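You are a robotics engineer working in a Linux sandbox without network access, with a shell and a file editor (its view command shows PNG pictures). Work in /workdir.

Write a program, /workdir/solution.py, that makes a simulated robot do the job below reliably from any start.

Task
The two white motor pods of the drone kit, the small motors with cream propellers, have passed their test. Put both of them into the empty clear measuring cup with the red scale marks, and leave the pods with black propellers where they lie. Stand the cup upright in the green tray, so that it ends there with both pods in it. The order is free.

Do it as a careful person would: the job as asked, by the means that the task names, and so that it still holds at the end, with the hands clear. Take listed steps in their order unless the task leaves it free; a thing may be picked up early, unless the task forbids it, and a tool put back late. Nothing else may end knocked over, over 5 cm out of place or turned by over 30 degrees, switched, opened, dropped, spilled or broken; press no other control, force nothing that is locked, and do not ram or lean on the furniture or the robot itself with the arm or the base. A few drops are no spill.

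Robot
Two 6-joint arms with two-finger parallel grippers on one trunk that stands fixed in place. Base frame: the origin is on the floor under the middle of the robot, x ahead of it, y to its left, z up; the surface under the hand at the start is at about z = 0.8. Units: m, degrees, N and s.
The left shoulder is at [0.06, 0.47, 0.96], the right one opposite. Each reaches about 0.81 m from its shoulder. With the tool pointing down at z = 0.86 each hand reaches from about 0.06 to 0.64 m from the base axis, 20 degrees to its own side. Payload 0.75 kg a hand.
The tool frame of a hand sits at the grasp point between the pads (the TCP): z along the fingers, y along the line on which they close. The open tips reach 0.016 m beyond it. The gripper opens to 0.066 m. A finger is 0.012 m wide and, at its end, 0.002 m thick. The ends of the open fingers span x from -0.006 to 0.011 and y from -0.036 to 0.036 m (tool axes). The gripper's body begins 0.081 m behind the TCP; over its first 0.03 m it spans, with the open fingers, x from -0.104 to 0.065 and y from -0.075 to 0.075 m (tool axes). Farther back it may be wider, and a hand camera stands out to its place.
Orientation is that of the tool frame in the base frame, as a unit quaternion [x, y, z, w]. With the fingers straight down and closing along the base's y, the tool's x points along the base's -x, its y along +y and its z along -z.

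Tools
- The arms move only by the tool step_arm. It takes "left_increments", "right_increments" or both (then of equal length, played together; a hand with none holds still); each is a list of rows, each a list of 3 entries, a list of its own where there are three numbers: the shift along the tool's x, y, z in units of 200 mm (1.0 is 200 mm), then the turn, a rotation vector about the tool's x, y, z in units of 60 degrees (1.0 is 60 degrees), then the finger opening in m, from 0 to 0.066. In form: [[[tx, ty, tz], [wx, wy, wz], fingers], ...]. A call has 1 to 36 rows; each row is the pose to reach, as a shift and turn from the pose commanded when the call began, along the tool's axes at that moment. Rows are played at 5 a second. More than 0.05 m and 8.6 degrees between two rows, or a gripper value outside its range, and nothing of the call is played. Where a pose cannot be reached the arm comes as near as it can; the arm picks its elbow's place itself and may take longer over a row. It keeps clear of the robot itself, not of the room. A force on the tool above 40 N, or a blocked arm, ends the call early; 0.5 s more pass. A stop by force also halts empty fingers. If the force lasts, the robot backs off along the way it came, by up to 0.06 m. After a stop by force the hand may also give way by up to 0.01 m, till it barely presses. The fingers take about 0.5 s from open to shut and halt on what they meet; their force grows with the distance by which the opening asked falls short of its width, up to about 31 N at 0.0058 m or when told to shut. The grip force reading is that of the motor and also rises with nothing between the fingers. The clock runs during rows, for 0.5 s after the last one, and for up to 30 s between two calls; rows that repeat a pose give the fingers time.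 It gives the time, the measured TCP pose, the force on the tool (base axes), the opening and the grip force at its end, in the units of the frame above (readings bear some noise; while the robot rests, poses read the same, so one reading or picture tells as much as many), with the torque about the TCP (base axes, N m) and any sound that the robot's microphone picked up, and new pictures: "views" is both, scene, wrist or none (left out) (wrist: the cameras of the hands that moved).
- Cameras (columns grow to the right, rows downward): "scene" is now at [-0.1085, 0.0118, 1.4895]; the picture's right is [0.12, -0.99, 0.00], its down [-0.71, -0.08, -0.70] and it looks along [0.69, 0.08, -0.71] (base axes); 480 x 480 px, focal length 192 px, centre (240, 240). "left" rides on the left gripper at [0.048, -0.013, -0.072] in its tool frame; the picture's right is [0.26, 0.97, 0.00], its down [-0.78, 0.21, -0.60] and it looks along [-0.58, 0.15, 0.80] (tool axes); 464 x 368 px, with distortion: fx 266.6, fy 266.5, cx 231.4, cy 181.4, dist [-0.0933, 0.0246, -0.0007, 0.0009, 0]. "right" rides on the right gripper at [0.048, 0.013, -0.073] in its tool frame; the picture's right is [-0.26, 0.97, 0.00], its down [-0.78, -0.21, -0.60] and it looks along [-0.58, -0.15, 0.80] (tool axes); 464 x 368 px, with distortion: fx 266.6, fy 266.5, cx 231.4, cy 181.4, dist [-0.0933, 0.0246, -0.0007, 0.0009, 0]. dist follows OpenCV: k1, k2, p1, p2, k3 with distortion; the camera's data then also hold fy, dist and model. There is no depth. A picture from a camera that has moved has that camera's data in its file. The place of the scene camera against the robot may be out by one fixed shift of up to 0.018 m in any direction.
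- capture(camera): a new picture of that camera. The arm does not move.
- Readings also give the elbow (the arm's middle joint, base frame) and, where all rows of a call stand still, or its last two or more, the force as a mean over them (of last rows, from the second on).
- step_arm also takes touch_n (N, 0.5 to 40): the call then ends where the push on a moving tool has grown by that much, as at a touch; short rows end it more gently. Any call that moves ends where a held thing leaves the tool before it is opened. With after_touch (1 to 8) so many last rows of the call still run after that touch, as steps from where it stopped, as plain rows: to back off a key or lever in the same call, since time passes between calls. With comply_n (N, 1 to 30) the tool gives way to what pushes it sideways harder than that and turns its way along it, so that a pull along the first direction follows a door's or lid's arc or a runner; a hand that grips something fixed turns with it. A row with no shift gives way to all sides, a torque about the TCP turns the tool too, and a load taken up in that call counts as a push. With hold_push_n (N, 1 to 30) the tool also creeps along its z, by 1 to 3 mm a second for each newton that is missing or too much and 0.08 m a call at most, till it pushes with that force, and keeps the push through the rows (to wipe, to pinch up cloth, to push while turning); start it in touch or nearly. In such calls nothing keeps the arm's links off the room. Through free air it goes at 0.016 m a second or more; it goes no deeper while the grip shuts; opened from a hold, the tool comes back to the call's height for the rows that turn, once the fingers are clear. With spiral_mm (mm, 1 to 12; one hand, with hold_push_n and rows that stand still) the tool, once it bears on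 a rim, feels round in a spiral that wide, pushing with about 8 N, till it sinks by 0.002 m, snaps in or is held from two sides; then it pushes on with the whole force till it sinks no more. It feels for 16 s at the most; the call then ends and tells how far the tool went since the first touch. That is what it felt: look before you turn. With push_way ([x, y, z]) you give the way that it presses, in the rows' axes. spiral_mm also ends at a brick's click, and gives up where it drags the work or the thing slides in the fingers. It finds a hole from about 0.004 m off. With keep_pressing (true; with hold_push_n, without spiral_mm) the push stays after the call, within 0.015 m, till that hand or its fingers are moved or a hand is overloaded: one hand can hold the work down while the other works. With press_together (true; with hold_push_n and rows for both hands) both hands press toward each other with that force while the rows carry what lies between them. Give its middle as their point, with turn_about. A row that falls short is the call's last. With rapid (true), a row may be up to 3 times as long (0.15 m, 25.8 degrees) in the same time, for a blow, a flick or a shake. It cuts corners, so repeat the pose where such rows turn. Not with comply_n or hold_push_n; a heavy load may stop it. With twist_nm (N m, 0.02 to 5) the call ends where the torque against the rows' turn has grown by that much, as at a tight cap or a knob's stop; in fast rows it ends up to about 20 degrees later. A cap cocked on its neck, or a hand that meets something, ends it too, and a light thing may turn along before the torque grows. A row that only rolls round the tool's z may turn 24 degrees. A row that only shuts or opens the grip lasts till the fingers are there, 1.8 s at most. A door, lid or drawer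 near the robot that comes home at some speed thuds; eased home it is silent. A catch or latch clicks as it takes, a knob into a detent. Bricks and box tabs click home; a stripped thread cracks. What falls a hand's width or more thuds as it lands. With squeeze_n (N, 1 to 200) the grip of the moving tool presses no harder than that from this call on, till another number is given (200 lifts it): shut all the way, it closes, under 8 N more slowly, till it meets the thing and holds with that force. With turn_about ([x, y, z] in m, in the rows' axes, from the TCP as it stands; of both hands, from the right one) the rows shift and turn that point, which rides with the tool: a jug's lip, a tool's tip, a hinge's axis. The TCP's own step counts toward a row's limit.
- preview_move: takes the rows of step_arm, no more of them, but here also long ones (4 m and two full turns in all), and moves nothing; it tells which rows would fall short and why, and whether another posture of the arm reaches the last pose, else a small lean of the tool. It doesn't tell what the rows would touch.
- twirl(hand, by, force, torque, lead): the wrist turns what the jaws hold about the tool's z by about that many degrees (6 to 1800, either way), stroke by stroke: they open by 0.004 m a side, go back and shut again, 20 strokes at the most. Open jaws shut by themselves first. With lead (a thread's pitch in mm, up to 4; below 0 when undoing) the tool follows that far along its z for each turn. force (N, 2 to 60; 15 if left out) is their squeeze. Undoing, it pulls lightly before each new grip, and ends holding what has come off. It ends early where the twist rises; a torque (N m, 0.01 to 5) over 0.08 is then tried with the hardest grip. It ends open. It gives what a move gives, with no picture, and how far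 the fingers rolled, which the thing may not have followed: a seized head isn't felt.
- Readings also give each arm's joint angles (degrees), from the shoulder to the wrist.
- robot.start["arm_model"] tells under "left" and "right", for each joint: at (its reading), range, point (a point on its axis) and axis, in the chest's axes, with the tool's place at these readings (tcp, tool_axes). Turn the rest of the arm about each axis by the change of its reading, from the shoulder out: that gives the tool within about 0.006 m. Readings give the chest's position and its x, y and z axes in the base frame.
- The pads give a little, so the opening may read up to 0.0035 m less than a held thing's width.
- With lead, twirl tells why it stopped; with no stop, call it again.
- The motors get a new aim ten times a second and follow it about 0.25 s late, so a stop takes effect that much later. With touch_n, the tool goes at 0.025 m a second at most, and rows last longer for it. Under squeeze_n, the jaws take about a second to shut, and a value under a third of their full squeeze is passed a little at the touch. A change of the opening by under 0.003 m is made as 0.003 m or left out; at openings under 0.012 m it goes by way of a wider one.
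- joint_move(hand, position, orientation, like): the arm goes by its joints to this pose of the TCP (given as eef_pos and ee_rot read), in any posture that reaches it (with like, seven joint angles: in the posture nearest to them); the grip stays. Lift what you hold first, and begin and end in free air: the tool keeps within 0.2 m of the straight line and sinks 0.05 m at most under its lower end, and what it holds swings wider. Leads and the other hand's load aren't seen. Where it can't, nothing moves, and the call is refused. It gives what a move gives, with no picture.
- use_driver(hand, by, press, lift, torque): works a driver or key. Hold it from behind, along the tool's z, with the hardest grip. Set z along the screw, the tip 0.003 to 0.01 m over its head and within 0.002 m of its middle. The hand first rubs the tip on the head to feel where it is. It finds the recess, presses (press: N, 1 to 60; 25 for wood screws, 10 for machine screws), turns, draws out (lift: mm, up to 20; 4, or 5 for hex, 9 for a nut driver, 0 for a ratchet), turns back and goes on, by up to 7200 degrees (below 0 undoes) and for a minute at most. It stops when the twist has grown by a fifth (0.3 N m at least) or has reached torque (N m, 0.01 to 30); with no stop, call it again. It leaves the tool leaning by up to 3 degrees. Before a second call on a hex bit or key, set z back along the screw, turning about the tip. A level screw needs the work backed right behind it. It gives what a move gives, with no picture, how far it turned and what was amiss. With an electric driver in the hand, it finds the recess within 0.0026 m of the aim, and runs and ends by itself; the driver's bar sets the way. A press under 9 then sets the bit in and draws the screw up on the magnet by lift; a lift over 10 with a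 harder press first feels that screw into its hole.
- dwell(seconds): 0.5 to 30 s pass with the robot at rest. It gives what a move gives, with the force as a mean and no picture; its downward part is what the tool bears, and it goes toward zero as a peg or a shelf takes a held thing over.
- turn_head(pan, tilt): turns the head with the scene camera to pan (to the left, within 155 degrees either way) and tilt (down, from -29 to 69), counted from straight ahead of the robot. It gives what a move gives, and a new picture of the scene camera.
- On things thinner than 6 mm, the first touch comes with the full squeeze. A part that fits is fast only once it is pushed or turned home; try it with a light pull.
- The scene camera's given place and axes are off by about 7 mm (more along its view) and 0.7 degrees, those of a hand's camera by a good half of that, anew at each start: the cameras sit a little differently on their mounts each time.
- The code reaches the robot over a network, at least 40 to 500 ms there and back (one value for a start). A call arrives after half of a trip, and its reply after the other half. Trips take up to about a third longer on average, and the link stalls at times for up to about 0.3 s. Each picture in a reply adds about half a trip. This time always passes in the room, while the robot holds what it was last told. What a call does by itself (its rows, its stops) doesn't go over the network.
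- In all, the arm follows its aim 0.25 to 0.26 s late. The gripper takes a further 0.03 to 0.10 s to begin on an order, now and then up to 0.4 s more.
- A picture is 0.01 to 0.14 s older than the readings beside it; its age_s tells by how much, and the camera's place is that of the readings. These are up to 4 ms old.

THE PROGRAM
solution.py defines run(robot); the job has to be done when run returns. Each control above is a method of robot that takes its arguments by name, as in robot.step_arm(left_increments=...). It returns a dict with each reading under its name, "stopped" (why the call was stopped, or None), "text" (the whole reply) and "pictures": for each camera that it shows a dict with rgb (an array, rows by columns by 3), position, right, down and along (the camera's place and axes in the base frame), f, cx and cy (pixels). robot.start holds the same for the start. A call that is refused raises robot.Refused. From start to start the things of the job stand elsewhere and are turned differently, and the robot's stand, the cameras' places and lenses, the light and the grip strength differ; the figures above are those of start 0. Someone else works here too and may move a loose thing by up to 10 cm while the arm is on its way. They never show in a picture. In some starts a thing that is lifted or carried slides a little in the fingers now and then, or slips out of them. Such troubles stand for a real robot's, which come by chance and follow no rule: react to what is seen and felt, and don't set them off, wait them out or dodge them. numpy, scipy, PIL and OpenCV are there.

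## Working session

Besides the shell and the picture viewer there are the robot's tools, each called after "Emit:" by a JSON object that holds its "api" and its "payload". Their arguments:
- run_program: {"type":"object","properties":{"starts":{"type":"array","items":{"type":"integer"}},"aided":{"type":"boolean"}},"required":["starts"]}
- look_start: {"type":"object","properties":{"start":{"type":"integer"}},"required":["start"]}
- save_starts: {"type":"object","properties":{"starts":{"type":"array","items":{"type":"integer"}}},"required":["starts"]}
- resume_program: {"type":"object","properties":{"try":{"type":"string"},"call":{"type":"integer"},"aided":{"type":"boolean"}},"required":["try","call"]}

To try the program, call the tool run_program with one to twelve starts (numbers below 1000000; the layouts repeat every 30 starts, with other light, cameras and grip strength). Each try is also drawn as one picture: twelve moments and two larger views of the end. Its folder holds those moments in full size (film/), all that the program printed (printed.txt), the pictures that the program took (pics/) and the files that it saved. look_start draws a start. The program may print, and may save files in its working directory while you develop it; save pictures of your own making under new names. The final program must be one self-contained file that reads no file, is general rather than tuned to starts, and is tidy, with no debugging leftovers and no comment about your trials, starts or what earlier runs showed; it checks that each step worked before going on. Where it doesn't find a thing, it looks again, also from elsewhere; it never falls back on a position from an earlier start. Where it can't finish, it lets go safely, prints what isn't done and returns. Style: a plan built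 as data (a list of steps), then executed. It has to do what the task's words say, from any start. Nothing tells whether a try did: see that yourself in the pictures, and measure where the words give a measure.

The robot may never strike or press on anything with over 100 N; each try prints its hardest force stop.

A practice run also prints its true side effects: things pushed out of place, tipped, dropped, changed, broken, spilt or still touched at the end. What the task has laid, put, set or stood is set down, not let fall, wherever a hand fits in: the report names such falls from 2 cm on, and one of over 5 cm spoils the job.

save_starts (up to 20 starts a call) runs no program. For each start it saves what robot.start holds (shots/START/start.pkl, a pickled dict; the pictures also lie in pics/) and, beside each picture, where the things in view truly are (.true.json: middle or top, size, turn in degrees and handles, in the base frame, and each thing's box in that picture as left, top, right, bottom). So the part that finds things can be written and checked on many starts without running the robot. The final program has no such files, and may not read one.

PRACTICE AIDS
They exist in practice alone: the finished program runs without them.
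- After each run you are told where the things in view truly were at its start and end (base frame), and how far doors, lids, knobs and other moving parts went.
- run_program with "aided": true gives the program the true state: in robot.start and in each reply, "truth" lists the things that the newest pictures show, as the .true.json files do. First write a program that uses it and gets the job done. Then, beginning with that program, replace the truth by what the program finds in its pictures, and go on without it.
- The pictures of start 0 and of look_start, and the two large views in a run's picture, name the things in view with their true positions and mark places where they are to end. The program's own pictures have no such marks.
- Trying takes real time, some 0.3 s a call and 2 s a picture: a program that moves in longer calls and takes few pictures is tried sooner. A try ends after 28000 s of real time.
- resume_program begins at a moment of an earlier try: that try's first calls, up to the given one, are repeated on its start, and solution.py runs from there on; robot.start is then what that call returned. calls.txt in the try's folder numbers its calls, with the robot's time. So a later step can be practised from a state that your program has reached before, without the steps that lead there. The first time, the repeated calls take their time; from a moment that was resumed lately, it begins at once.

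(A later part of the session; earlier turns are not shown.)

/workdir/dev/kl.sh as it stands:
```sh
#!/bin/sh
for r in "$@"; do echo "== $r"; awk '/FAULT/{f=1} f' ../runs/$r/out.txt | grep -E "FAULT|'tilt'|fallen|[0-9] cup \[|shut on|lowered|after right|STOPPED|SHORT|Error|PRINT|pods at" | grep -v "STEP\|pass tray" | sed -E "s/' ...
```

Emit:
{"api": "run_program", "payload": {"starts": [506,507,508,509,510,511], "aided": true}}

```text
start 506: the program ran to its end; ended at 1854 s after 665 calls; force stops 0; side effects: nut cup tipped; picture: runs/057_start506/film.png
truly, at the start (base frame, m): white clockwise motor pod middle [0.654, 0.119, 0.82], turned 2.0 degrees; measuring cup middle [0.408, 0.08, 0.84], turned -124.0 degrees; white clockwise motor pod middle [0.578, 0.052, 0.816], turned -63.0 degrees; green pass tray top [0.332, -0.057, 0.803], turned -167.0 degrees; pass tray middle [0.332, -0.057, 0.811], turned -167.0 degrees; arm card middle [0.497, 0.184, 0.804], turned 177.0 degrees; micro plug middle [0.478, 0.056, 0.802], turned -93.0 degrees; guide cover middle [0.56, 0.19, 0.803], turned to -0.0 degrees (shut 0.0, open 178.0); build guide middle [0.56, 0.19, 0.802], turned -86.0 degrees; zip bag middle [0.508, 0.068, 0.803], its own corners [[0.462, 0.1, 0.804], [0.458, 0.042, 0.805], [0.552, 0.036, 0.802], [0.556, 0.094, 0.805]], 100% lying open; parts list middle [0.565, 0.189, 0.8], its own corners [[0.487, 0.237, 0.8], [0.494, 0.13, 0.8], [0.644, 0.14, 0.8], [0.636, 0.248, 0.8]], 100% lying open; charging lead middle [0.507, 0.07, 0.801]; hub power key middle [0.523, 0.373, 0.806], slid to -0.0 (shut 0.0, open 0.002); arm card middle [0.591, 0.181, 0.806], turned 180.0 degrees; arm card middle [0.597, 0.192, 0.804], turned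 -180.0 degrees; black anticlockwise motor pod middle [0.589, 0.116, 0.821], turned 87.0 degrees
truly, at the end (base frame, m): white clockwise motor pod middle [0.427, -0.135, 0.82], turned -102.0 degrees; measuring cup middle [0.315, -0.045, 0.842], turned -120.0 degrees; white clockwise motor pod middle [0.353, -0.07, 0.823], turned 7.0 degrees; green pass tray top [0.333, -0.059, 0.803], turned -167.0 degrees; charger mode slider middle [0.602, -0.416, 0.838], slid to 0.0 (shut 0.0, open 0.032); guide cover middle [0.56, 0.19, 0.803], turned to -0.0 degrees (shut 0.0, open 178.0); flight hub middle [0.55, 0.4, 0.809], turned -90.0 degrees; arm card middle [0.591, 0.181, 0.806], turned 180.0 degrees; arm card middle [0.497, 0.184, 0.804], turned 177.0 degrees; charger start key middle [0.603, -0.486, 0.833], slid to -0.0 (shut 0.0, open 0.002); flight cell middle [0.51, -0.452, 0.804], turned 6.0 degrees; flight cell middle [0.518, -0.396, 0.804], turned -7.0 degrees; mixing pot middle [0.7, 0.25, 0.82], turned -90.0 degrees; flight cell middle [0.518, -0.508, 0.804], turned 19.0 degrees; black anticlockwise motor pod middle [0.589, 0.116, 0.821], turned 87.0 degrees; cell charger middle [0.64, -0.45, 0.817], turned -90.0 degrees
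truly, parts that move: guide cover turns from 0 (shut) to 178 (open) degrees: -0 at the start, -0 to -0 on the way, -0 at the end; hub power key slides from 0 (shut) to 2 (open) mm: -0 at the start, -0 to -0 on the way, -0 at the end; throttle dial turns from 0 (shut) to 120 (open) degrees: 0 at the start, 0 to 0 on the way, 0 at the end; charger mode slider slides from 0 (shut) to 32 (open) mm: 0 at the start, 0 to 0 on the way, 0 at the end; thrust stand switch turns from 0 (shut) to 24 (open) degrees: 0 at the start, 0 to 0 on the way, 0 at the end; propeller turns from 0 (shut) to 360 (open) degrees: 0 at the start, 0 to 159.9 on the way, 159.9 at the end; propeller turns from 0 (shut) to 360 (open) degrees: 0 at the start, 0 to 0 on the way, 0 at the end; propeller turns from 0 (shut) to 360 (open) degrees: 1.3 at the start, 1.3 to 1.3 on the way, 1.3 at the end
Trying to bring that one over the cup: the cup may have been moved.
Trying to find the cup and see what is in it: the cup has been moved.
Trying to bring that one over the cup: the cup may have been moved.
Trying to bring that one over the cup: the fingers have closed further.
Trying to take hold of the cup: the cup may have been moved.
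Trying to take hold of the cup: the cup may have been moved.
Trying to find the cup and see what is in it: the cup is not to be seen.
Trying to find the cup and see what is in it: the cup is not to be seen.
Trying to find the cup and see what is in it: the cup is not to be seen.
Trying to find the cup and see what is in it: the cup is not to be seen.
Trying to find the cup and see what is in it: the cup is not to be seen.
Trying to find the cup and see what is in it: the cup is not to be seen.
Trying to find the cup and see what is in it: the cup is not to be seen.
Trying to find the cup and see what is in it: the cup is not to be seen.
Trying to find the cup and see what is in it: the cup is not to be seen.
Trying to find the cup and see what is in it: the cup is not to be seen.
Not done: could not look over the bench, nor do the steps after that.

start 507: the program ran to its end; ended at 554 s after 217 calls; force stops 0; side effects: none; picture: runs/057_start507/film.png
truly, at the start (base frame, m): white clockwise motor pod middle [0.654, 0.119, 0.82], turned 2.0 degrees; measuring cup middle [0.318, 0.014, 0.84], turned -17.0 degrees; white clockwise motor pod middle [0.578, 0.052, 0.816], turned -63.0 degrees; green pass tray top [0.419, -0.136, 0.803], turned 109.0 degrees; pass tray middle [0.419, -0.136, 0.811], turned 109.0 degrees; torn arm card middle [0.516, 0.678, 0.801], turned -96.0 degrees; arm card middle [0.532, -0.075, 0.801], turned -88.0 degrees; zip bag middle [0.508, 0.068, 0.803], its own corners [[0.462, 0.1, 0.804], [0.458, 0.042, 0.805], [0.552, 0.036, 0.802], [0.556, 0.094, 0.805]], 100% lying open; charging lead middle [0.507, 0.07, 0.801]; remote throttle middle [0.642, 0.602, 0.836], slid to 0.0 (shut 0.0, open 0.036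); propeller middle [0.586, 0.073, 0.821], turned to 0.0 degrees (shut 0.0, open 360.0); arm card middle [0.497, 0.184, 0.804], turned 177.0 degrees; throttle dial middle [0.6, -0.27, 0.852], turned to 0.0 degrees (shut 0.0, open 120.0); drone canopy middle [0.618, 0.011, 0.809], turned -90.0 degrees; reject tray middle [0.64, 0.85, 0.811], turned -90.0 degrees
truly, at the end (base frame, m): white clockwise motor pod middle [0.42, -0.136, 0.874], turned -153.0 degrees; measuring cup middle [0.42, -0.135, 0.844], turned 173.0 degrees; white clockwise motor pod middle [0.413, -0.132, 0.865], turned -114.0 degrees; green pass tray top [0.419, -0.136, 0.803], turned 109.0 degrees; flight hub middle [0.55, 0.4, 0.809], turned -90.0 degrees; charger mode slider middle [0.602, -0.416, 0.838], slid to 0.0 (shut 0.0, open 0.032); guide cover middle [0.56, 0.19, 0.803], turned to -0.0 degrees (shut 0.0, open 178.0); arm card middle [0.597, 0.192, 0.804], turned -180.0 degrees; arm card middle [0.591, 0.181, 0.806], turned 180.0 degrees; arm card middle [0.497, 0.184, 0.804], turned 177.0 degrees; charger start key middle [0.603, -0.486, 0.833], slid to -0.0 (shut 0.0, open 0.002); flight cell middle [0.51, -0.452, 0.804], turned 6.0 degrees; mixing pot middle [0.7, 0.25, 0.82], turned -90.0 degrees; flight cell middle [0.518, -0.396, 0.804], turned -7.0 degrees; flight cell middle [0.518, -0.508, 0.804], turned 19.0 degrees; black anticlockwise motor pod middle [0.589, 0.116, 0.821], turned 87.0 degrees
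truly, parts that move: remote throttle slides from 0 (shut) to 36 (open) mm: 0 at the start, 0 to 0 on the way, 0 at the end; propeller turns from 0 (shut) to 360 (open) degrees: 0 at the start, 0 to 18.4 on the way, -0 at the end; throttle dial turns from 0 (shut) to 120 (open) degrees: 0 at the start, 0 to 0 on the way, 0 at the end; charger mode slider slides from 0 (shut) to 32 (open) mm: 0 at the start, 0 to 0 on the way, 0 at the end; thrust stand switch turns from 0 (shut) to 24 (open) degrees: 0 at the start, 0 to 0 on the way, 0 at the end; hub power key slides from 0 (shut) to 2 (open) mm: -0 at the start, -0 to -0 on the way, -0 at the end; guide cover turns from 0 (shut) to 178 (open) degrees: -0 at the start, -0 to -0 on the way, -0 at the end; propeller turns from 0 (shut) to 360 (open) degrees: 0 at the start, 0 to 1.4 on the way, 1.4 at the end
Trying to take hold of the cup: the cup may have been moved.
Trying to find the cup and see what is in it: the cup has fallen over.
Both white pods are in the cup, and the cup stands in the tray.

start 508: the program ran to its end; ended at 929 s after 393 calls; force stops 0; side effects: none; picture: runs/057_start508/film.png
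truly, at the start (base frame, m): white clockwise motor pod middle [0.654, 0.069, 0.82], turned 2.0 degrees; measuring cup middle [0.418, -0.019, 0.84], turned 11.0 degrees; white clockwise motor pod middle [0.578, 0.002, 0.816], turned -63.0 degrees; green pass tray top [0.314, -0.17, 0.803], turned 178.0 degrees; pass tray middle [0.314, -0.17, 0.811], turned 178.0 degrees; torn arm card middle [0.515, 0.628, 0.801], turned -96.0 degrees; arm card middle [0.532, -0.124, 0.801], turned -88.0 degrees; remote throttle middle [0.642, 0.552, 0.836], slid to 0.0 (shut 0.0, open 0.036); reject tray middle [0.64, 0.8, 0.811], turned -90.0 degrees; throttle dial middle [0.6, -0.32, 0.852], turned to 0.0 degrees (shut 0.0, open 120.0); zip bag middle [0.508, 0.018, 0.803], its own corners [[0.462, 0.05, 0.804], [0.458, -0.008, 0.805], [0.552, -0.014, 0.802], [0.556, 0.044, 0.805]], 100% lying open; charging lead middle [0.507, 0.02, 0.801]; bench remote middle [0.679, 0.51, 0.814], turned -90.0 degrees; thrust stand middle [0.63, -0.28, 0.846], turned -90.0 degrees
truly, at the end (base frame, m): white clockwise motor pod middle [0.303, -0.17, 0.88], turned 163.0 degrees; measuring cup middle [0.312, -0.167, 0.844], turned 9.0 degrees; white clockwise motor pod middle [0.311, -0.161, 0.865], turned 13.0 degrees; green pass tray top [0.314, -0.17, 0.803], turned 178.0 degrees; throttle dial middle [0.6, -0.32, 0.852], turned to 0.0 degrees (shut 0.0, open 120.0); flight hub middle [0.55, 0.35, 0.809], turned -90.0 degrees; flight cell middle [0.518, -0.446, 0.804], turned -7.0 degrees; cell charger middle [0.64, -0.5, 0.817], turned -90.0 degrees; flight cell middle [0.51, -0.502, 0.804], turned 6.0 degrees; thrust stand middle [0.63, -0.28, 0.846], turned -90.0 degrees; flight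 cell middle [0.518, -0.558, 0.804], turned 19.0 degrees; guide cover middle [0.56, 0.141, 0.803], turned to -0.0 degrees (shut 0.0, open 178.0); arm card middle [0.597, 0.142, 0.804], turned -180.0 degrees; mixing pot middle [0.7, 0.2, 0.82], turned -90.0 degrees; arm card middle [0.591, 0.131, 0.806], turned 180.0 degrees; arm card middle [0.497, 0.134, 0.804], turned 177.0 degrees
truly, parts that move: remote throttle slides from 0 (shut) to 36 (open) mm: 0 at the start, 0 to 0 on the way, 0 at the end; throttle dial turns from 0 (shut) to 120 (open) degrees: 0 at the start, 0 to 0 on the way, 0 at the end; thrust stand switch turns from 0 (shut) to 24 (open) degrees: 0 at the start, 0 to 0 on the way, 0 at the end; guide cover turns from 0 (shut) to 178 (open) degrees: -0 at the start, -0 to -0 on the way, -0 at the end; propeller turns from 0 (shut) to 360 (open) degrees: 1.3 at the start, 1.3 to 1.3 on the way, 1.3 at the end; propeller turns from 0 (shut) to 360 (open) degrees: 0 at the start, 0 to 0 on the way, 0 at the end; hub power key slides from 0 (shut) to 2 (open) mm: -0 at the start, -0 to -0 on the way, -0 at the end; charger mode slider slides from 0 (shut) to 32 (open) mm: 0 at the start, 0 to 0 on the way, 0 at the end
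Trying to take hold of the cup: the cup may have been moved.
Trying to find the cup and see what is in it: the cup has fallen over.
Trying to stand the cup up again if it has fallen over: no way to take hold of the fallen cup.
Trying to stand the cup up again if it has fallen over: no way to take hold of the fallen cup.
Trying to find the cup and see what is in it: the cup is not to be seen.
Trying to find the cup and see what is in it: the cup is not to be seen.
Trying to find the cup and see what is in it: the cup has fallen over.
Trying to put it into the cup: the pod has slid in the fingers.
Trying to pick up the other white pod: no way to take hold of a pod.
Both white pods are in the cup, and the cup stands in the tray.

start 509: the program ran to its end; ended at 1924 s after 676 calls; force stops 0; side effects: none; picture: runs/057_start509/film.png
truly, at the start (base frame, m): white clockwise motor pod middle [0.704, 0.169, 0.82], turned 2.0 degrees; measuring cup middle [0.353, 0.295, 0.84], turned -167.0 degrees; white clockwise motor pod middle [0.628, 0.102, 0.816], turned -63.0 degrees; green pass tray top [0.342, -0.11, 0.803], turned 142.0 degrees; pass tray middle [0.342, -0.11, 0.811], turned 142.0 degrees; arm card middle [0.582, -0.024, 0.801], turned -88.0 degrees; arm card middle [0.547, 0.234, 0.804], turned 177.0 degrees; zip bag middle [0.558, 0.118, 0.803], its own corners [[0.512, 0.15, 0.804], [0.508, 0.092, 0.805], [0.602, 0.086, 0.802], [0.606, 0.144, 0.805]], 100% lying open; charging lead middle [0.557, 0.12, 0.801]; USB plug middle [0.568, 0.124, 0.803], turned -124.0 degrees; hub power key middle [0.573, 0.423, 0.806], slid to -0.0 (shut 0.0, open 0.002); guide cover middle [0.61, 0.241, 0.803], turned to -0.0 degrees (shut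 0.0, open 178.0); build guide middle [0.61, 0.241, 0.802], turned -86.0 degrees
truly, at the end (base frame, m): white clockwise motor pod middle [0.361, -0.125, 0.878], turned 93.0 degrees; measuring cup middle [0.342, -0.128, 0.844], turned -163.0 degrees; white clockwise motor pod middle [0.337, -0.124, 0.865], turned -117.0 degrees; green pass tray top [0.342, -0.11, 0.803], turned 142.0 degrees; throttle dial middle [0.65, -0.22, 0.852], turned to 0.0 degrees (shut 0.0, open 120.0); charger mode slider middle [0.652, -0.366, 0.838], slid to 0.0 (shut 0.0, open 0.032); flight cell middle [0.568, -0.346, 0.804], turned -7.0 degrees; flight hub middle [0.6, 0.45, 0.809], turned -90.0 degrees; flight cell middle [0.56, -0.402, 0.804], turned 6.0 degrees; charger start key middle [0.653, -0.436, 0.833], slid to -0.0 (shut 0.0, open 0.002); thrust stand middle [0.68, -0.18, 0.846], turned -90.0 degrees; cell charger middle [0.69, -0.4, 0.817], turned -90.0 degrees; flight cell middle [0.568, -0.458, 0.804], turned 19.0 degrees; propeller middle [0.344, -0.142, 0.886], turned to 9.1 degrees (shut 0.0, open 360.0); thrust stand switch middle [0.716, -0.132, 0.841], turned to 0.0 degrees (shut 0.0, open 24.0); guide cover middle [0.61, 0.241, 0.803], turned to -0.0 degrees (shut 0.0, open 178.0)
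truly, parts that move: hub power key slides from 0 (shut) to 2 (open) mm: -0 at the start, -0 to -0 on the way, -0 at the end; guide cover turns from 0 (shut) to 178 (open) degrees: -0 at the start, -0 to -0 on the way, -0 at the end; charger mode slider slides from 0 (shut) to 32 (open) mm: 0 at the start, 0 to 0 on the way, 0 at the end; throttle dial turns from 0 (shut) to 120 (open) degrees: 0 at the start, 0 to 0 on the way, 0 at the end; propeller turns from 0 (shut) to 360 (open) degrees: 1.3 at the start, -18.8 to 24.8 on the way, 9.1 at the end; propeller turns from 0 (shut) to 360 (open) degrees: 0 at the start, 0 to 0.8 on the way, 0.8 at the end; propeller turns from 0 (shut) to 360 (open) degrees: 1.3 at the start, 1.3 to 1.3 on the way, 1.3 at the end; charger start key slides from 0 (shut) to 2 (open) mm: -0 at the start, -0 to -0 on the way, -0 at the end
Trying to bring that one over the cup: the cup may have been moved.
Trying to find the green tray: the fingers have closed further.
Trying to find both white pods: a white pod is not to be seen.
Trying to find both white pods: a white pod is not to be seen.
Trying to pick up the other white pod: the fingers missed a pod.
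Both white pods are in the cup, and the cup stands in the tray.

start 510: the program ran to its end; ended at 648 s after 235 calls; force stops 0; side effects: none; picture: runs/057_start510/film.png
truly, at the start (base frame, m): white clockwise motor pod middle [0.654, 0.169, 0.82], turned 2.0 degrees; measuring cup middle [0.315, 0.273, 0.84], turned -127.0 degrees; white clockwise motor pod middle [0.578, 0.102, 0.816], turned -63.0 degrees; green pass tray top [0.319, -0.116, 0.803], turned 153.0 degrees; pass tray middle [0.319, -0.116, 0.811], turned 153.0 degrees; micro plug middle [0.478, 0.106, 0.802], turned -93.0 degrees; arm card middle [0.532, -0.025, 0.801], turned -88.0 degrees; zip bag middle [0.508, 0.118, 0.803], its own corners [[0.462, 0.15, 0.804], [0.458, 0.092, 0.805], [0.552, 0.086, 0.802], [0.556, 0.144, 0.805]], 100% lying open; charging lead middle [0.507, 0.12, 0.801]; USB plug middle [0.518, 0.124, 0.803], turned -124.0 degrees; arm card middle [0.497, 0.234, 0.804], turned 177.0 degrees; propeller middle [0.586, 0.123, 0.821], turned to 0.0 degrees (shut 0.0, open 360.0); throttle dial middle [0.6, -0.22, 0.852], turned to 0.0 degrees (shut 0.0, open 120.0); drone canopy middle [0.618, 0.061, 0.809], turned -90.0 degrees; guide cover middle [0.56, 0.24, 0.803], turned to -0.0 degrees (shut 0.0, open 178.0); build guide middle [0.56, 0.24, 0.802], turned -86.0 degrees
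truly, at the end (base frame, m): white clockwise motor pod middle [0.326, -0.136, 0.874], turned -158.0 degrees; measuring cup middle [0.325, -0.136, 0.844], turned -128.0 degrees; white clockwise motor pod middle [0.32, -0.131, 0.865], turned -131.0 degrees; green pass tray top [0.319, -0.116, 0.803], turned 153.0 degrees; guide cover middle [0.56, 0.24, 0.803], turned to -0.0 degrees (shut 0.0, open 178.0); arm card middle [0.591, 0.231, 0.806], turned 180.0 degrees; arm card middle [0.597, 0.242, 0.804], turned -180.0 degrees; arm card middle [0.497, 0.234, 0.804], turned 177.0 degrees; charger start key middle [0.603, -0.436, 0.833], slid to -0.0 (shut 0.0, open 0.002); charger mode slider middle [0.602, -0.366, 0.838], slid to 0.0 (shut 0.0, open 0.032); black anticlockwise motor pod middle [0.589, 0.166, 0.821], turned 87.0 degrees; mixing pot middle [0.7, 0.3, 0.82], turned -90.0 degrees; cell charger middle [0.64, -0.4, 0.817], turned -90.0 degrees; flight cell middle [0.518, -0.458, 0.804], turned 19.0 degrees; flight cell middle [0.51, -0.402, 0.804], turned 6.0 degrees; flight hub middle [0.55, 0.45, 0.809], turned -90.0 degrees
truly, parts that move: propeller turns from 0 (shut) to 360 (open) degrees: 0 at the start, 0 to 10.3 on the way, 0 at the end; throttle dial turns from 0 (shut) to 120 (open) degrees: 0 at the start, 0 to 0 on the way, 0 at the end; guide cover turns from 0 (shut) to 178 (open) degrees: -0 at the start, -0 to -0 on the way, -0 at the end; bottom third parts cabinet drawer slides from 0 (shut) to 125 (open) mm: 0 at the start, 0 to 0 on the way, 0 at the end; propeller turns from 0 (shut) to 360 (open) degrees: 1.3 at the start, 1.3 to 1.3 on the way, 1.3 at the end; hub power key slides from 0 (shut) to 2 (open) mm: -0 at the start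, -0 to -0 on the way, -0 at the end; propeller turns from 0 (shut) to 360 (open) degrees: 0 at the start, 0 to 0.4 on the way, 0.4 at the end; propeller turns from 0 (shut) to 360 (open) degrees: 0 at the start, 0 to 0 on the way, 0 at the end
Trying to bring it over the cup: the cup may have been moved.
Trying to bring it over the cup: the cup may have been moved.
Both white pods are in the cup, and the cup stands in the tray.

start 511: the program ran to its end; ended at 585 s after 248 calls; force stops 8, the hardest at 40 N; side effects: none; picture: runs/057_start511/film.png
truly, at the start (base frame, m): white clockwise motor pod middle [0.704, 0.119, 0.82], turned 2.0 degrees; measuring cup middle [0.384, 0.245, 0.84], turned -77.0 degrees; white clockwise motor pod middle [0.628, 0.052, 0.816], turned -63.0 degrees; green pass tray top [0.313, -0.108, 0.803], turned 149.0 degrees; pass tray middle [0.313, -0.108, 0.811], turned 149.0 degrees; micro plug middle [0.528, 0.056, 0.802], turned -93.0 degrees; arm card middle [0.582, -0.075, 0.801], turned -88.0 degrees; zip bag middle [0.558, 0.068, 0.803], its own corners [[0.512, 0.1, 0.804], [0.508, 0.042, 0.805], [0.602, 0.036, 0.802], [0.606, 0.094, 0.805]], 100% lying open; charging lead middle [0.557, 0.07, 0.801]; USB plug middle [0.568, 0.074, 0.803], turned -124.0 degrees; arm card middle [0.547, 0.184, 0.804], turned 177.0 degrees
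truly, at the end (base frame, m): white clockwise motor pod middle [0.323, -0.134, 0.877], turned 177.0 degrees; measuring cup middle [0.328, -0.135, 0.844], turned -83.0 degrees; white clockwise motor pod middle [0.334, -0.137, 0.864], turned -104.0 degrees; green pass tray top [0.313, -0.109, 0.803], turned 149.0 degrees; arm card middle [0.547, 0.184, 0.804], turned 177.0 degrees; flight hub middle [0.6, 0.4, 0.809], turned -90.0 degrees; guide cover middle [0.61, 0.19, 0.803], turned to -0.0 degrees (shut 0.0, open 178.0); flight cell middle [0.56, -0.452, 0.804], turned 6.0 degrees; charger mode slider middle [0.652, -0.416, 0.838], slid to 0.0 (shut 0.0, open 0.032); arm card middle [0.641, 0.181, 0.806], turned 180.0 degrees; flight cell middle [0.568, -0.396, 0.804], turned -7.0 degrees; charger start key middle [0.653, -0.486, 0.833], slid to -0.0 (shut 0.0, open 0.002); flight cell middle [0.568, -0.508, 0.804], turned 19.0 degrees; flight cell middle [0.56, -0.564, 0.804], turned 32.0 degrees; mixing pot middle [0.75, 0.25, 0.82], turned -90.0 degrees; throttle dial middle [0.65, -0.27, 0.852], turned to 0.0 degrees (shut 0.0, open 120.0)
truly, parts that move: throttle dial turns from 0 (shut) to 120 (open) degrees: 0 at the start, 0 to 0 on the way, 0 at the end; thrust stand switch turns from 0 (shut) to 24 (open) degrees: 0 at the start, 0 to 0 on the way, 0 at the end; bench scale tare button slides from 0 (shut) to 2 (open) mm: -0 at the start, -0 to -0 on the way, -0 at the end; guide cover turns from 0 (shut) to 178 (open) degrees: -0 at the start, -0 to -0 on the way, -0 at the end; propeller turns from 0 (shut) to 360 (open) degrees: 1.3 at the start, -3.9 to 12 on the way, 1.3 at the end; hub power key slides from 0 (shut) to 2 (open) mm: -0 at the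 start, -0 to -0 on the way, -0 at the end; charger mode slider slides from 0 (shut) to 32 (open) mm: 0 at the start, 0 to 0 on the way, 0 at the end; propeller turns from 0 (shut) to 360 (open) degrees: 0 at the start, 0 to 0.1 on the way, 0.1 at the end
Trying to bring that one over the cup: the cup may have been moved.
Both white pods are in the cup, and the cup stands in the tray.
```

```bash
cd /workdir/dev; N=22 ./kl.sh 057_start507 057_start508 057_start509; N=4 ./kl.sh 057_start510 057_start511; echo; awk '/FAULT/{f=1} f' ../runs/057_start506/out.txt | grep -v "settle\|hub err\|pass tray" | sed -E "s/'size': \[[^]]*\], //; s/([0-9]\.[0-9]{3})[0-9]+/\1/g; s/  +/ /g; s/ was .*> / /" | cut -c1-150 | head -60
```

```text
== 057_start507
FAULT knock toward 66| {[0.317, 0.085, 0.827], 'tilt': 86|!! the cup may have been moved.|63 cup [ 0.368 -0.111 0.8 ] 0.235 |63 fallen? [0.303 0.075 0.827] [0.069 0.993 0.087] 0.694|74 fallen [0.303 0.075 0.826] [0.069 0.995 0.069] 0.661|!! the cup has fallen over.|90 shut on cup 0.051 25.4|98 lowered 0.001 sunk 0|after righting, goal [ 0.400 -0.148 0.803 ]| {[0.42, -0.139, 0.844], 'tilt': 0|115 cup [ 0.401 -0.150 0.803 ] 0.550 |135 pods at [0.608 0.088 0.82 ] |177 cup [ 0.401 -0.149 0.803 ] 0.451 |215 cup [ 0.400 -0.146 0.803 ] 0.425 |PRINT Both white pods are in the cup, and the cup stands in the tray.|
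== 057_start508
FAULT knock toward 321| {[0.461, -0.064, 0.827], 'tilt': 86|!! the cup may have been moved.|60 cup [0.500 0.021 0.8 ] 0.275 |60 fallen? [ 0.458 -0.063 0.827] [ 0.704 -0.704 0.087] 0.673|71 fallen [ 0.457 -0.062 0.826] [ 0.717 -0.693 0.069] 0.632|!! the cup has fallen over.|after righting, goal [ 0.457 -0.062 0.8 ]| {[0.461, -0.064, 0.827], 'tilt': 86|!! no way to take hold of the fallen cup.|after righting, goal [ 0.457 -0.062 0.8 ]| {[0.461, -0.064, 0.827], 'tilt': 86|!! no way to take hold of the fallen cup.|114 cup [0.508 0.017 0.8 ] 0.307 |114 fallen? [0.500 0.006 0.829] [-0.999 0.034 -0.017] 0.302|!! the cup is not to be seen.|142 cup [0.508 0.015 0.8 ] 0.281 |142 fallen? [ 0.582 -0.255 0.832] [-0.118 -0.963 0.241] 0.413|152 fallen [ 0.588 -0.250 0.826] [ 0.052 -0.996 0.069] 0.261|!! the cup is not to be seen.|183 cup [0.587 0.016 0.8 ] 0.280 |183 fallen? [ 0.461 -0.064 0.826] [ 0.705 -0.705 0.069] 0.572|
== 057_start509
FAULT knock toward 264| {[0.341, -0.127, 0.844], 'tilt': 0|!! the cup may have been moved.|177 cup [ 0.343 -0.122 0.803 ] 0.513 |!! the fingers have closed further.|194 cup [ 0.343 -0.122 0.803 ] 0.444 |236 pods at [ 0.385 -0.119 0.82 ] []|253 pods at [ 0.385 -0.119 0.82 ] []|267 pods at [ 0.343 -0.122 0.82 ] []|281 pods at [ 0.343 -0.122 0.82 ] []|!! a white pod is not to be seen.|313 cup [ 0.343 -0.122 0.803 ] 0.438 |347 pods at [ 0.343 -0.122 0.82 ] []|362 pods at [ 0.343 -0.122 0.82 ] []|376 pods at [0.594 0.46 0.82 ] []|390 pods at [0.594 0.46 0.82 ] []|404 pods at [ 0.346 -0.146 0.82 ] []|419 pods at [ 0.346 -0.146 0.82 ] []|435 pods at [0.69 0.132 0.82 ] |450 pods at [0.69 0.132 0.82 ] |!! a white pod is not to be seen.|487 cup [ 0.335 -0.127 0.803 ] 0.472 |
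== 057_start510
FAULT knock toward 290| {[0.325, -0.136, 0.844], 'tilt': 0|100 pods at [0.548 0.46 0.82 ] []|113 pods at [0.548 0.46 0.82 ] []|
== 057_start511
FAULT knock toward 290| {[0.328, -0.135, 0.844], 'tilt': 0|STOPPED 171 stopped in row 12 (left hand): the force on the tool passed its limit at 40 N |STOPPED 172 stopped in row 5 (left hand): the force on the tool passed its limit at 40 N (|

FAULT knock toward 294
 {'name': 'measuring cup', 'centre': [0.381, -0.074, 0.845], 'yaw': -139.0, 'tilt': 72, 'foot_top_z': [0.794, 0.897]}
131 t305 STEP pick up the other white pod
135 t313 ready <W hub [0.652 0.149 0.803] z [-0.04 0.99 -0.11] b 56 s 0.31> shift 0.001 0.38
140 t322 shut 0.002
 TRUE cup [0.381, -0.074, 0.845] 72 [[274.0, 192.0, 19.0], [21.0, -21.0, 40.0]]
143 t328 held <W hub [0.654 0.154 0.911] z [-0.06 1. -0.01] b 56 s 0.00> 0.485 0.002
143 t328 STEP bring that one over the cup
146 t335 held <W hub [ 0.387 -0.005 0.956] z [-0.84 0.16 -0.51] b 56 s 0.00> 0.449 0.002
146 t335 confirm 0.379 2
PRINT Trying to bring that one over the cup: the cup may have been moved.
146 t335 STEP find the cup and see what is in it
156 t353 cup [ 0.282 -0.081 0.803 ] 0.214 lately [ 0.420 -0.023 0.803 ] 0.268
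156 t353 cup by pods [ 0.419 -0.075 0.803 ] 0.105 
 <W hub [ 0.440 -0.089 0.838] z [ 0.85 -0.5 0.19] b -34 s 0.41>
PRINT Trying to find the cup and see what is in it: the cup has been moved.
156 t353 STEP find the cup and see what is in it
166 t376 cup [0.368 0.007 0.8 ] 0.275 lately [ 0.350 -0.099 0.8 ] 0.219
166 t376 cup by pods [ 0.402 -0.082 0.8 ] 0.136 
 <W hub [ 0.439 -0.088 0.838] z [ 0.85 -0.5 0.15] b -28 s 0.45 mid [ -2. -13. 43.] com [ 4. -6. 35.] up [ 0.69 -0.71 0.15]>
166 t376 contents 
 <W hub [ 0.439 -0.088 0.838] z [ 0.86 -0.5 0.15] b -28 s 0.45 mid [15. -6. 46.] com [21. 1. 38.] up [ 0.68 -0.71 0.15]>
 TRUE cup [0.381, -0.074, 0.845] 72 [[10.0, -15.0, 158.0], [21.0, -21.0, 40.0]]
166 t376 STEP find the green tray
172 t392 tray [ 0.346 -0.051 0.8 ] 15 0.785
172 t392 STEP bring that one over the cup
175 t400 held <W hub [ 0.452 -0.058 0.949] z [-0.68 0.65 -0.34] b 56 s 0.00 mid [ 74. 21. 153.] com [ 64. 14. 155.] up [-0.21 -0.92 -0.34]> 0.363 0.00
175 t400 confirm 0.631 2
PRINT Trying to bring that one over the cup: the cup may have been moved.
175 t400 STEP find the cup and see what is in it
187 t426 cup [ 0.284 -0.084 0.8 ] 0.329 lately [ 0.386 -0.048 0.8 ] 0.267
187 t426 cup by pods [ 0.404 -0.079 0.8 ] 0.084 
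 <W hub [ 0.439 -0.088 0.838] z [ 0.86 -0.47 0.17] b -30 s 0.40 mid [15. -6. 45.] com [21. 0. 37.] up [ 0.69 -0.7 0.17]>
187 t426 contents 
 <W hub [ 0.439 -0.088 0.838] z [ 0.87 -0.47 0.17] b -30 s 0.40 mid [13. -9. 46.] com [18. -2. 37.] up [ 0.69 -0.7 0.17]>
 TRUE cup [0.381, -0.074, 0.845] 72 [[-4.0, -41.0, 134.0], [21.0, -21.0, 40.0]]
187 t426 STEP bring that one over the cup
PRINT Trying to bring that one over the cup: the fingers have closed further.
189 t431 held <W hub [ 0.476 -0.048 0.957] z [ 0.14 -0.42 0.9 ] b 56 s 0.00> 0.002 0.000
SOUND 190 heard thud
190 t433 STEP find the cup and see what is in it
201 t458 cup [ 0.271 -0.030 0.8 ] 0.175 lately [ 0.304 -0.082 0.8 ] 0.274
201 t458 cup by pods [ 0.409 -0.084 0.8 ] 0.104 
 <W hub [ 0.439 -0.088 0.838] z [ 0.86 -0.48 0.17] b -30 s 0.38 mid [13. -8. 46.] com [18. -2. 38.] up [ 0.68 -0.71 0.17]>
201 t458 contents 
 <W hub [ 0.439 -0.088 0.838] z [ 0.86 -0.49 0.17] b -30 s 0.38 mid [ 8. -3. 46.] com [14. 3. 38.] up [ 0.68 -0.71 0.17]>
 TRUE cup [0.381, -0.074, 0.845] 72 [[46.0, -61.0, 15.0], [21.0, -21.0, 40.0]]
211 t496 contents 
 <W hub [ 0.439 -0.088 0.838] z [ 0.86 -0.48 0.16] b -30 s 0.39 mid [ 8. -3. 46.] com [13. 3. 38.] up [ 0.68 -0.71 0.16]>
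 TRUE cup [0.381, -0.074, 0.845] 72 [[46.0, -61.0, 15.0], [21.0, -21.0, 40.0]]
220 t539 contents 
 <W hub [ 0.439 -0.088 0.838] z [ 0.86 -0.48 0.16] b -28 s 0.40 mid [ 8. -3. 46.] com [13. 3. 38.] up [ 0.69 -0.71 0.16]>
 TRUE cup [0.381, -0.074, 0.845] 72 [[46.0, -61.0, 15.0], [21.0, -21.0, 40.0]]
220 t539 STEP find the green tray
228 t586 tray [ 0.346 -0.051 0.8 ] 15 0.772
228 t586 STEP take hold of the cup
232 t603 confirm 0.462 2
PRINT Trying to take hold of the cup: the cup may have been moved.
232 t603 STEP find the cup and see what is in it
242 t622 cup [ 0.478 -0.107 0.8 ] 0.211 lately [ 0.387 -0.055 0.8 ] 0.253
```

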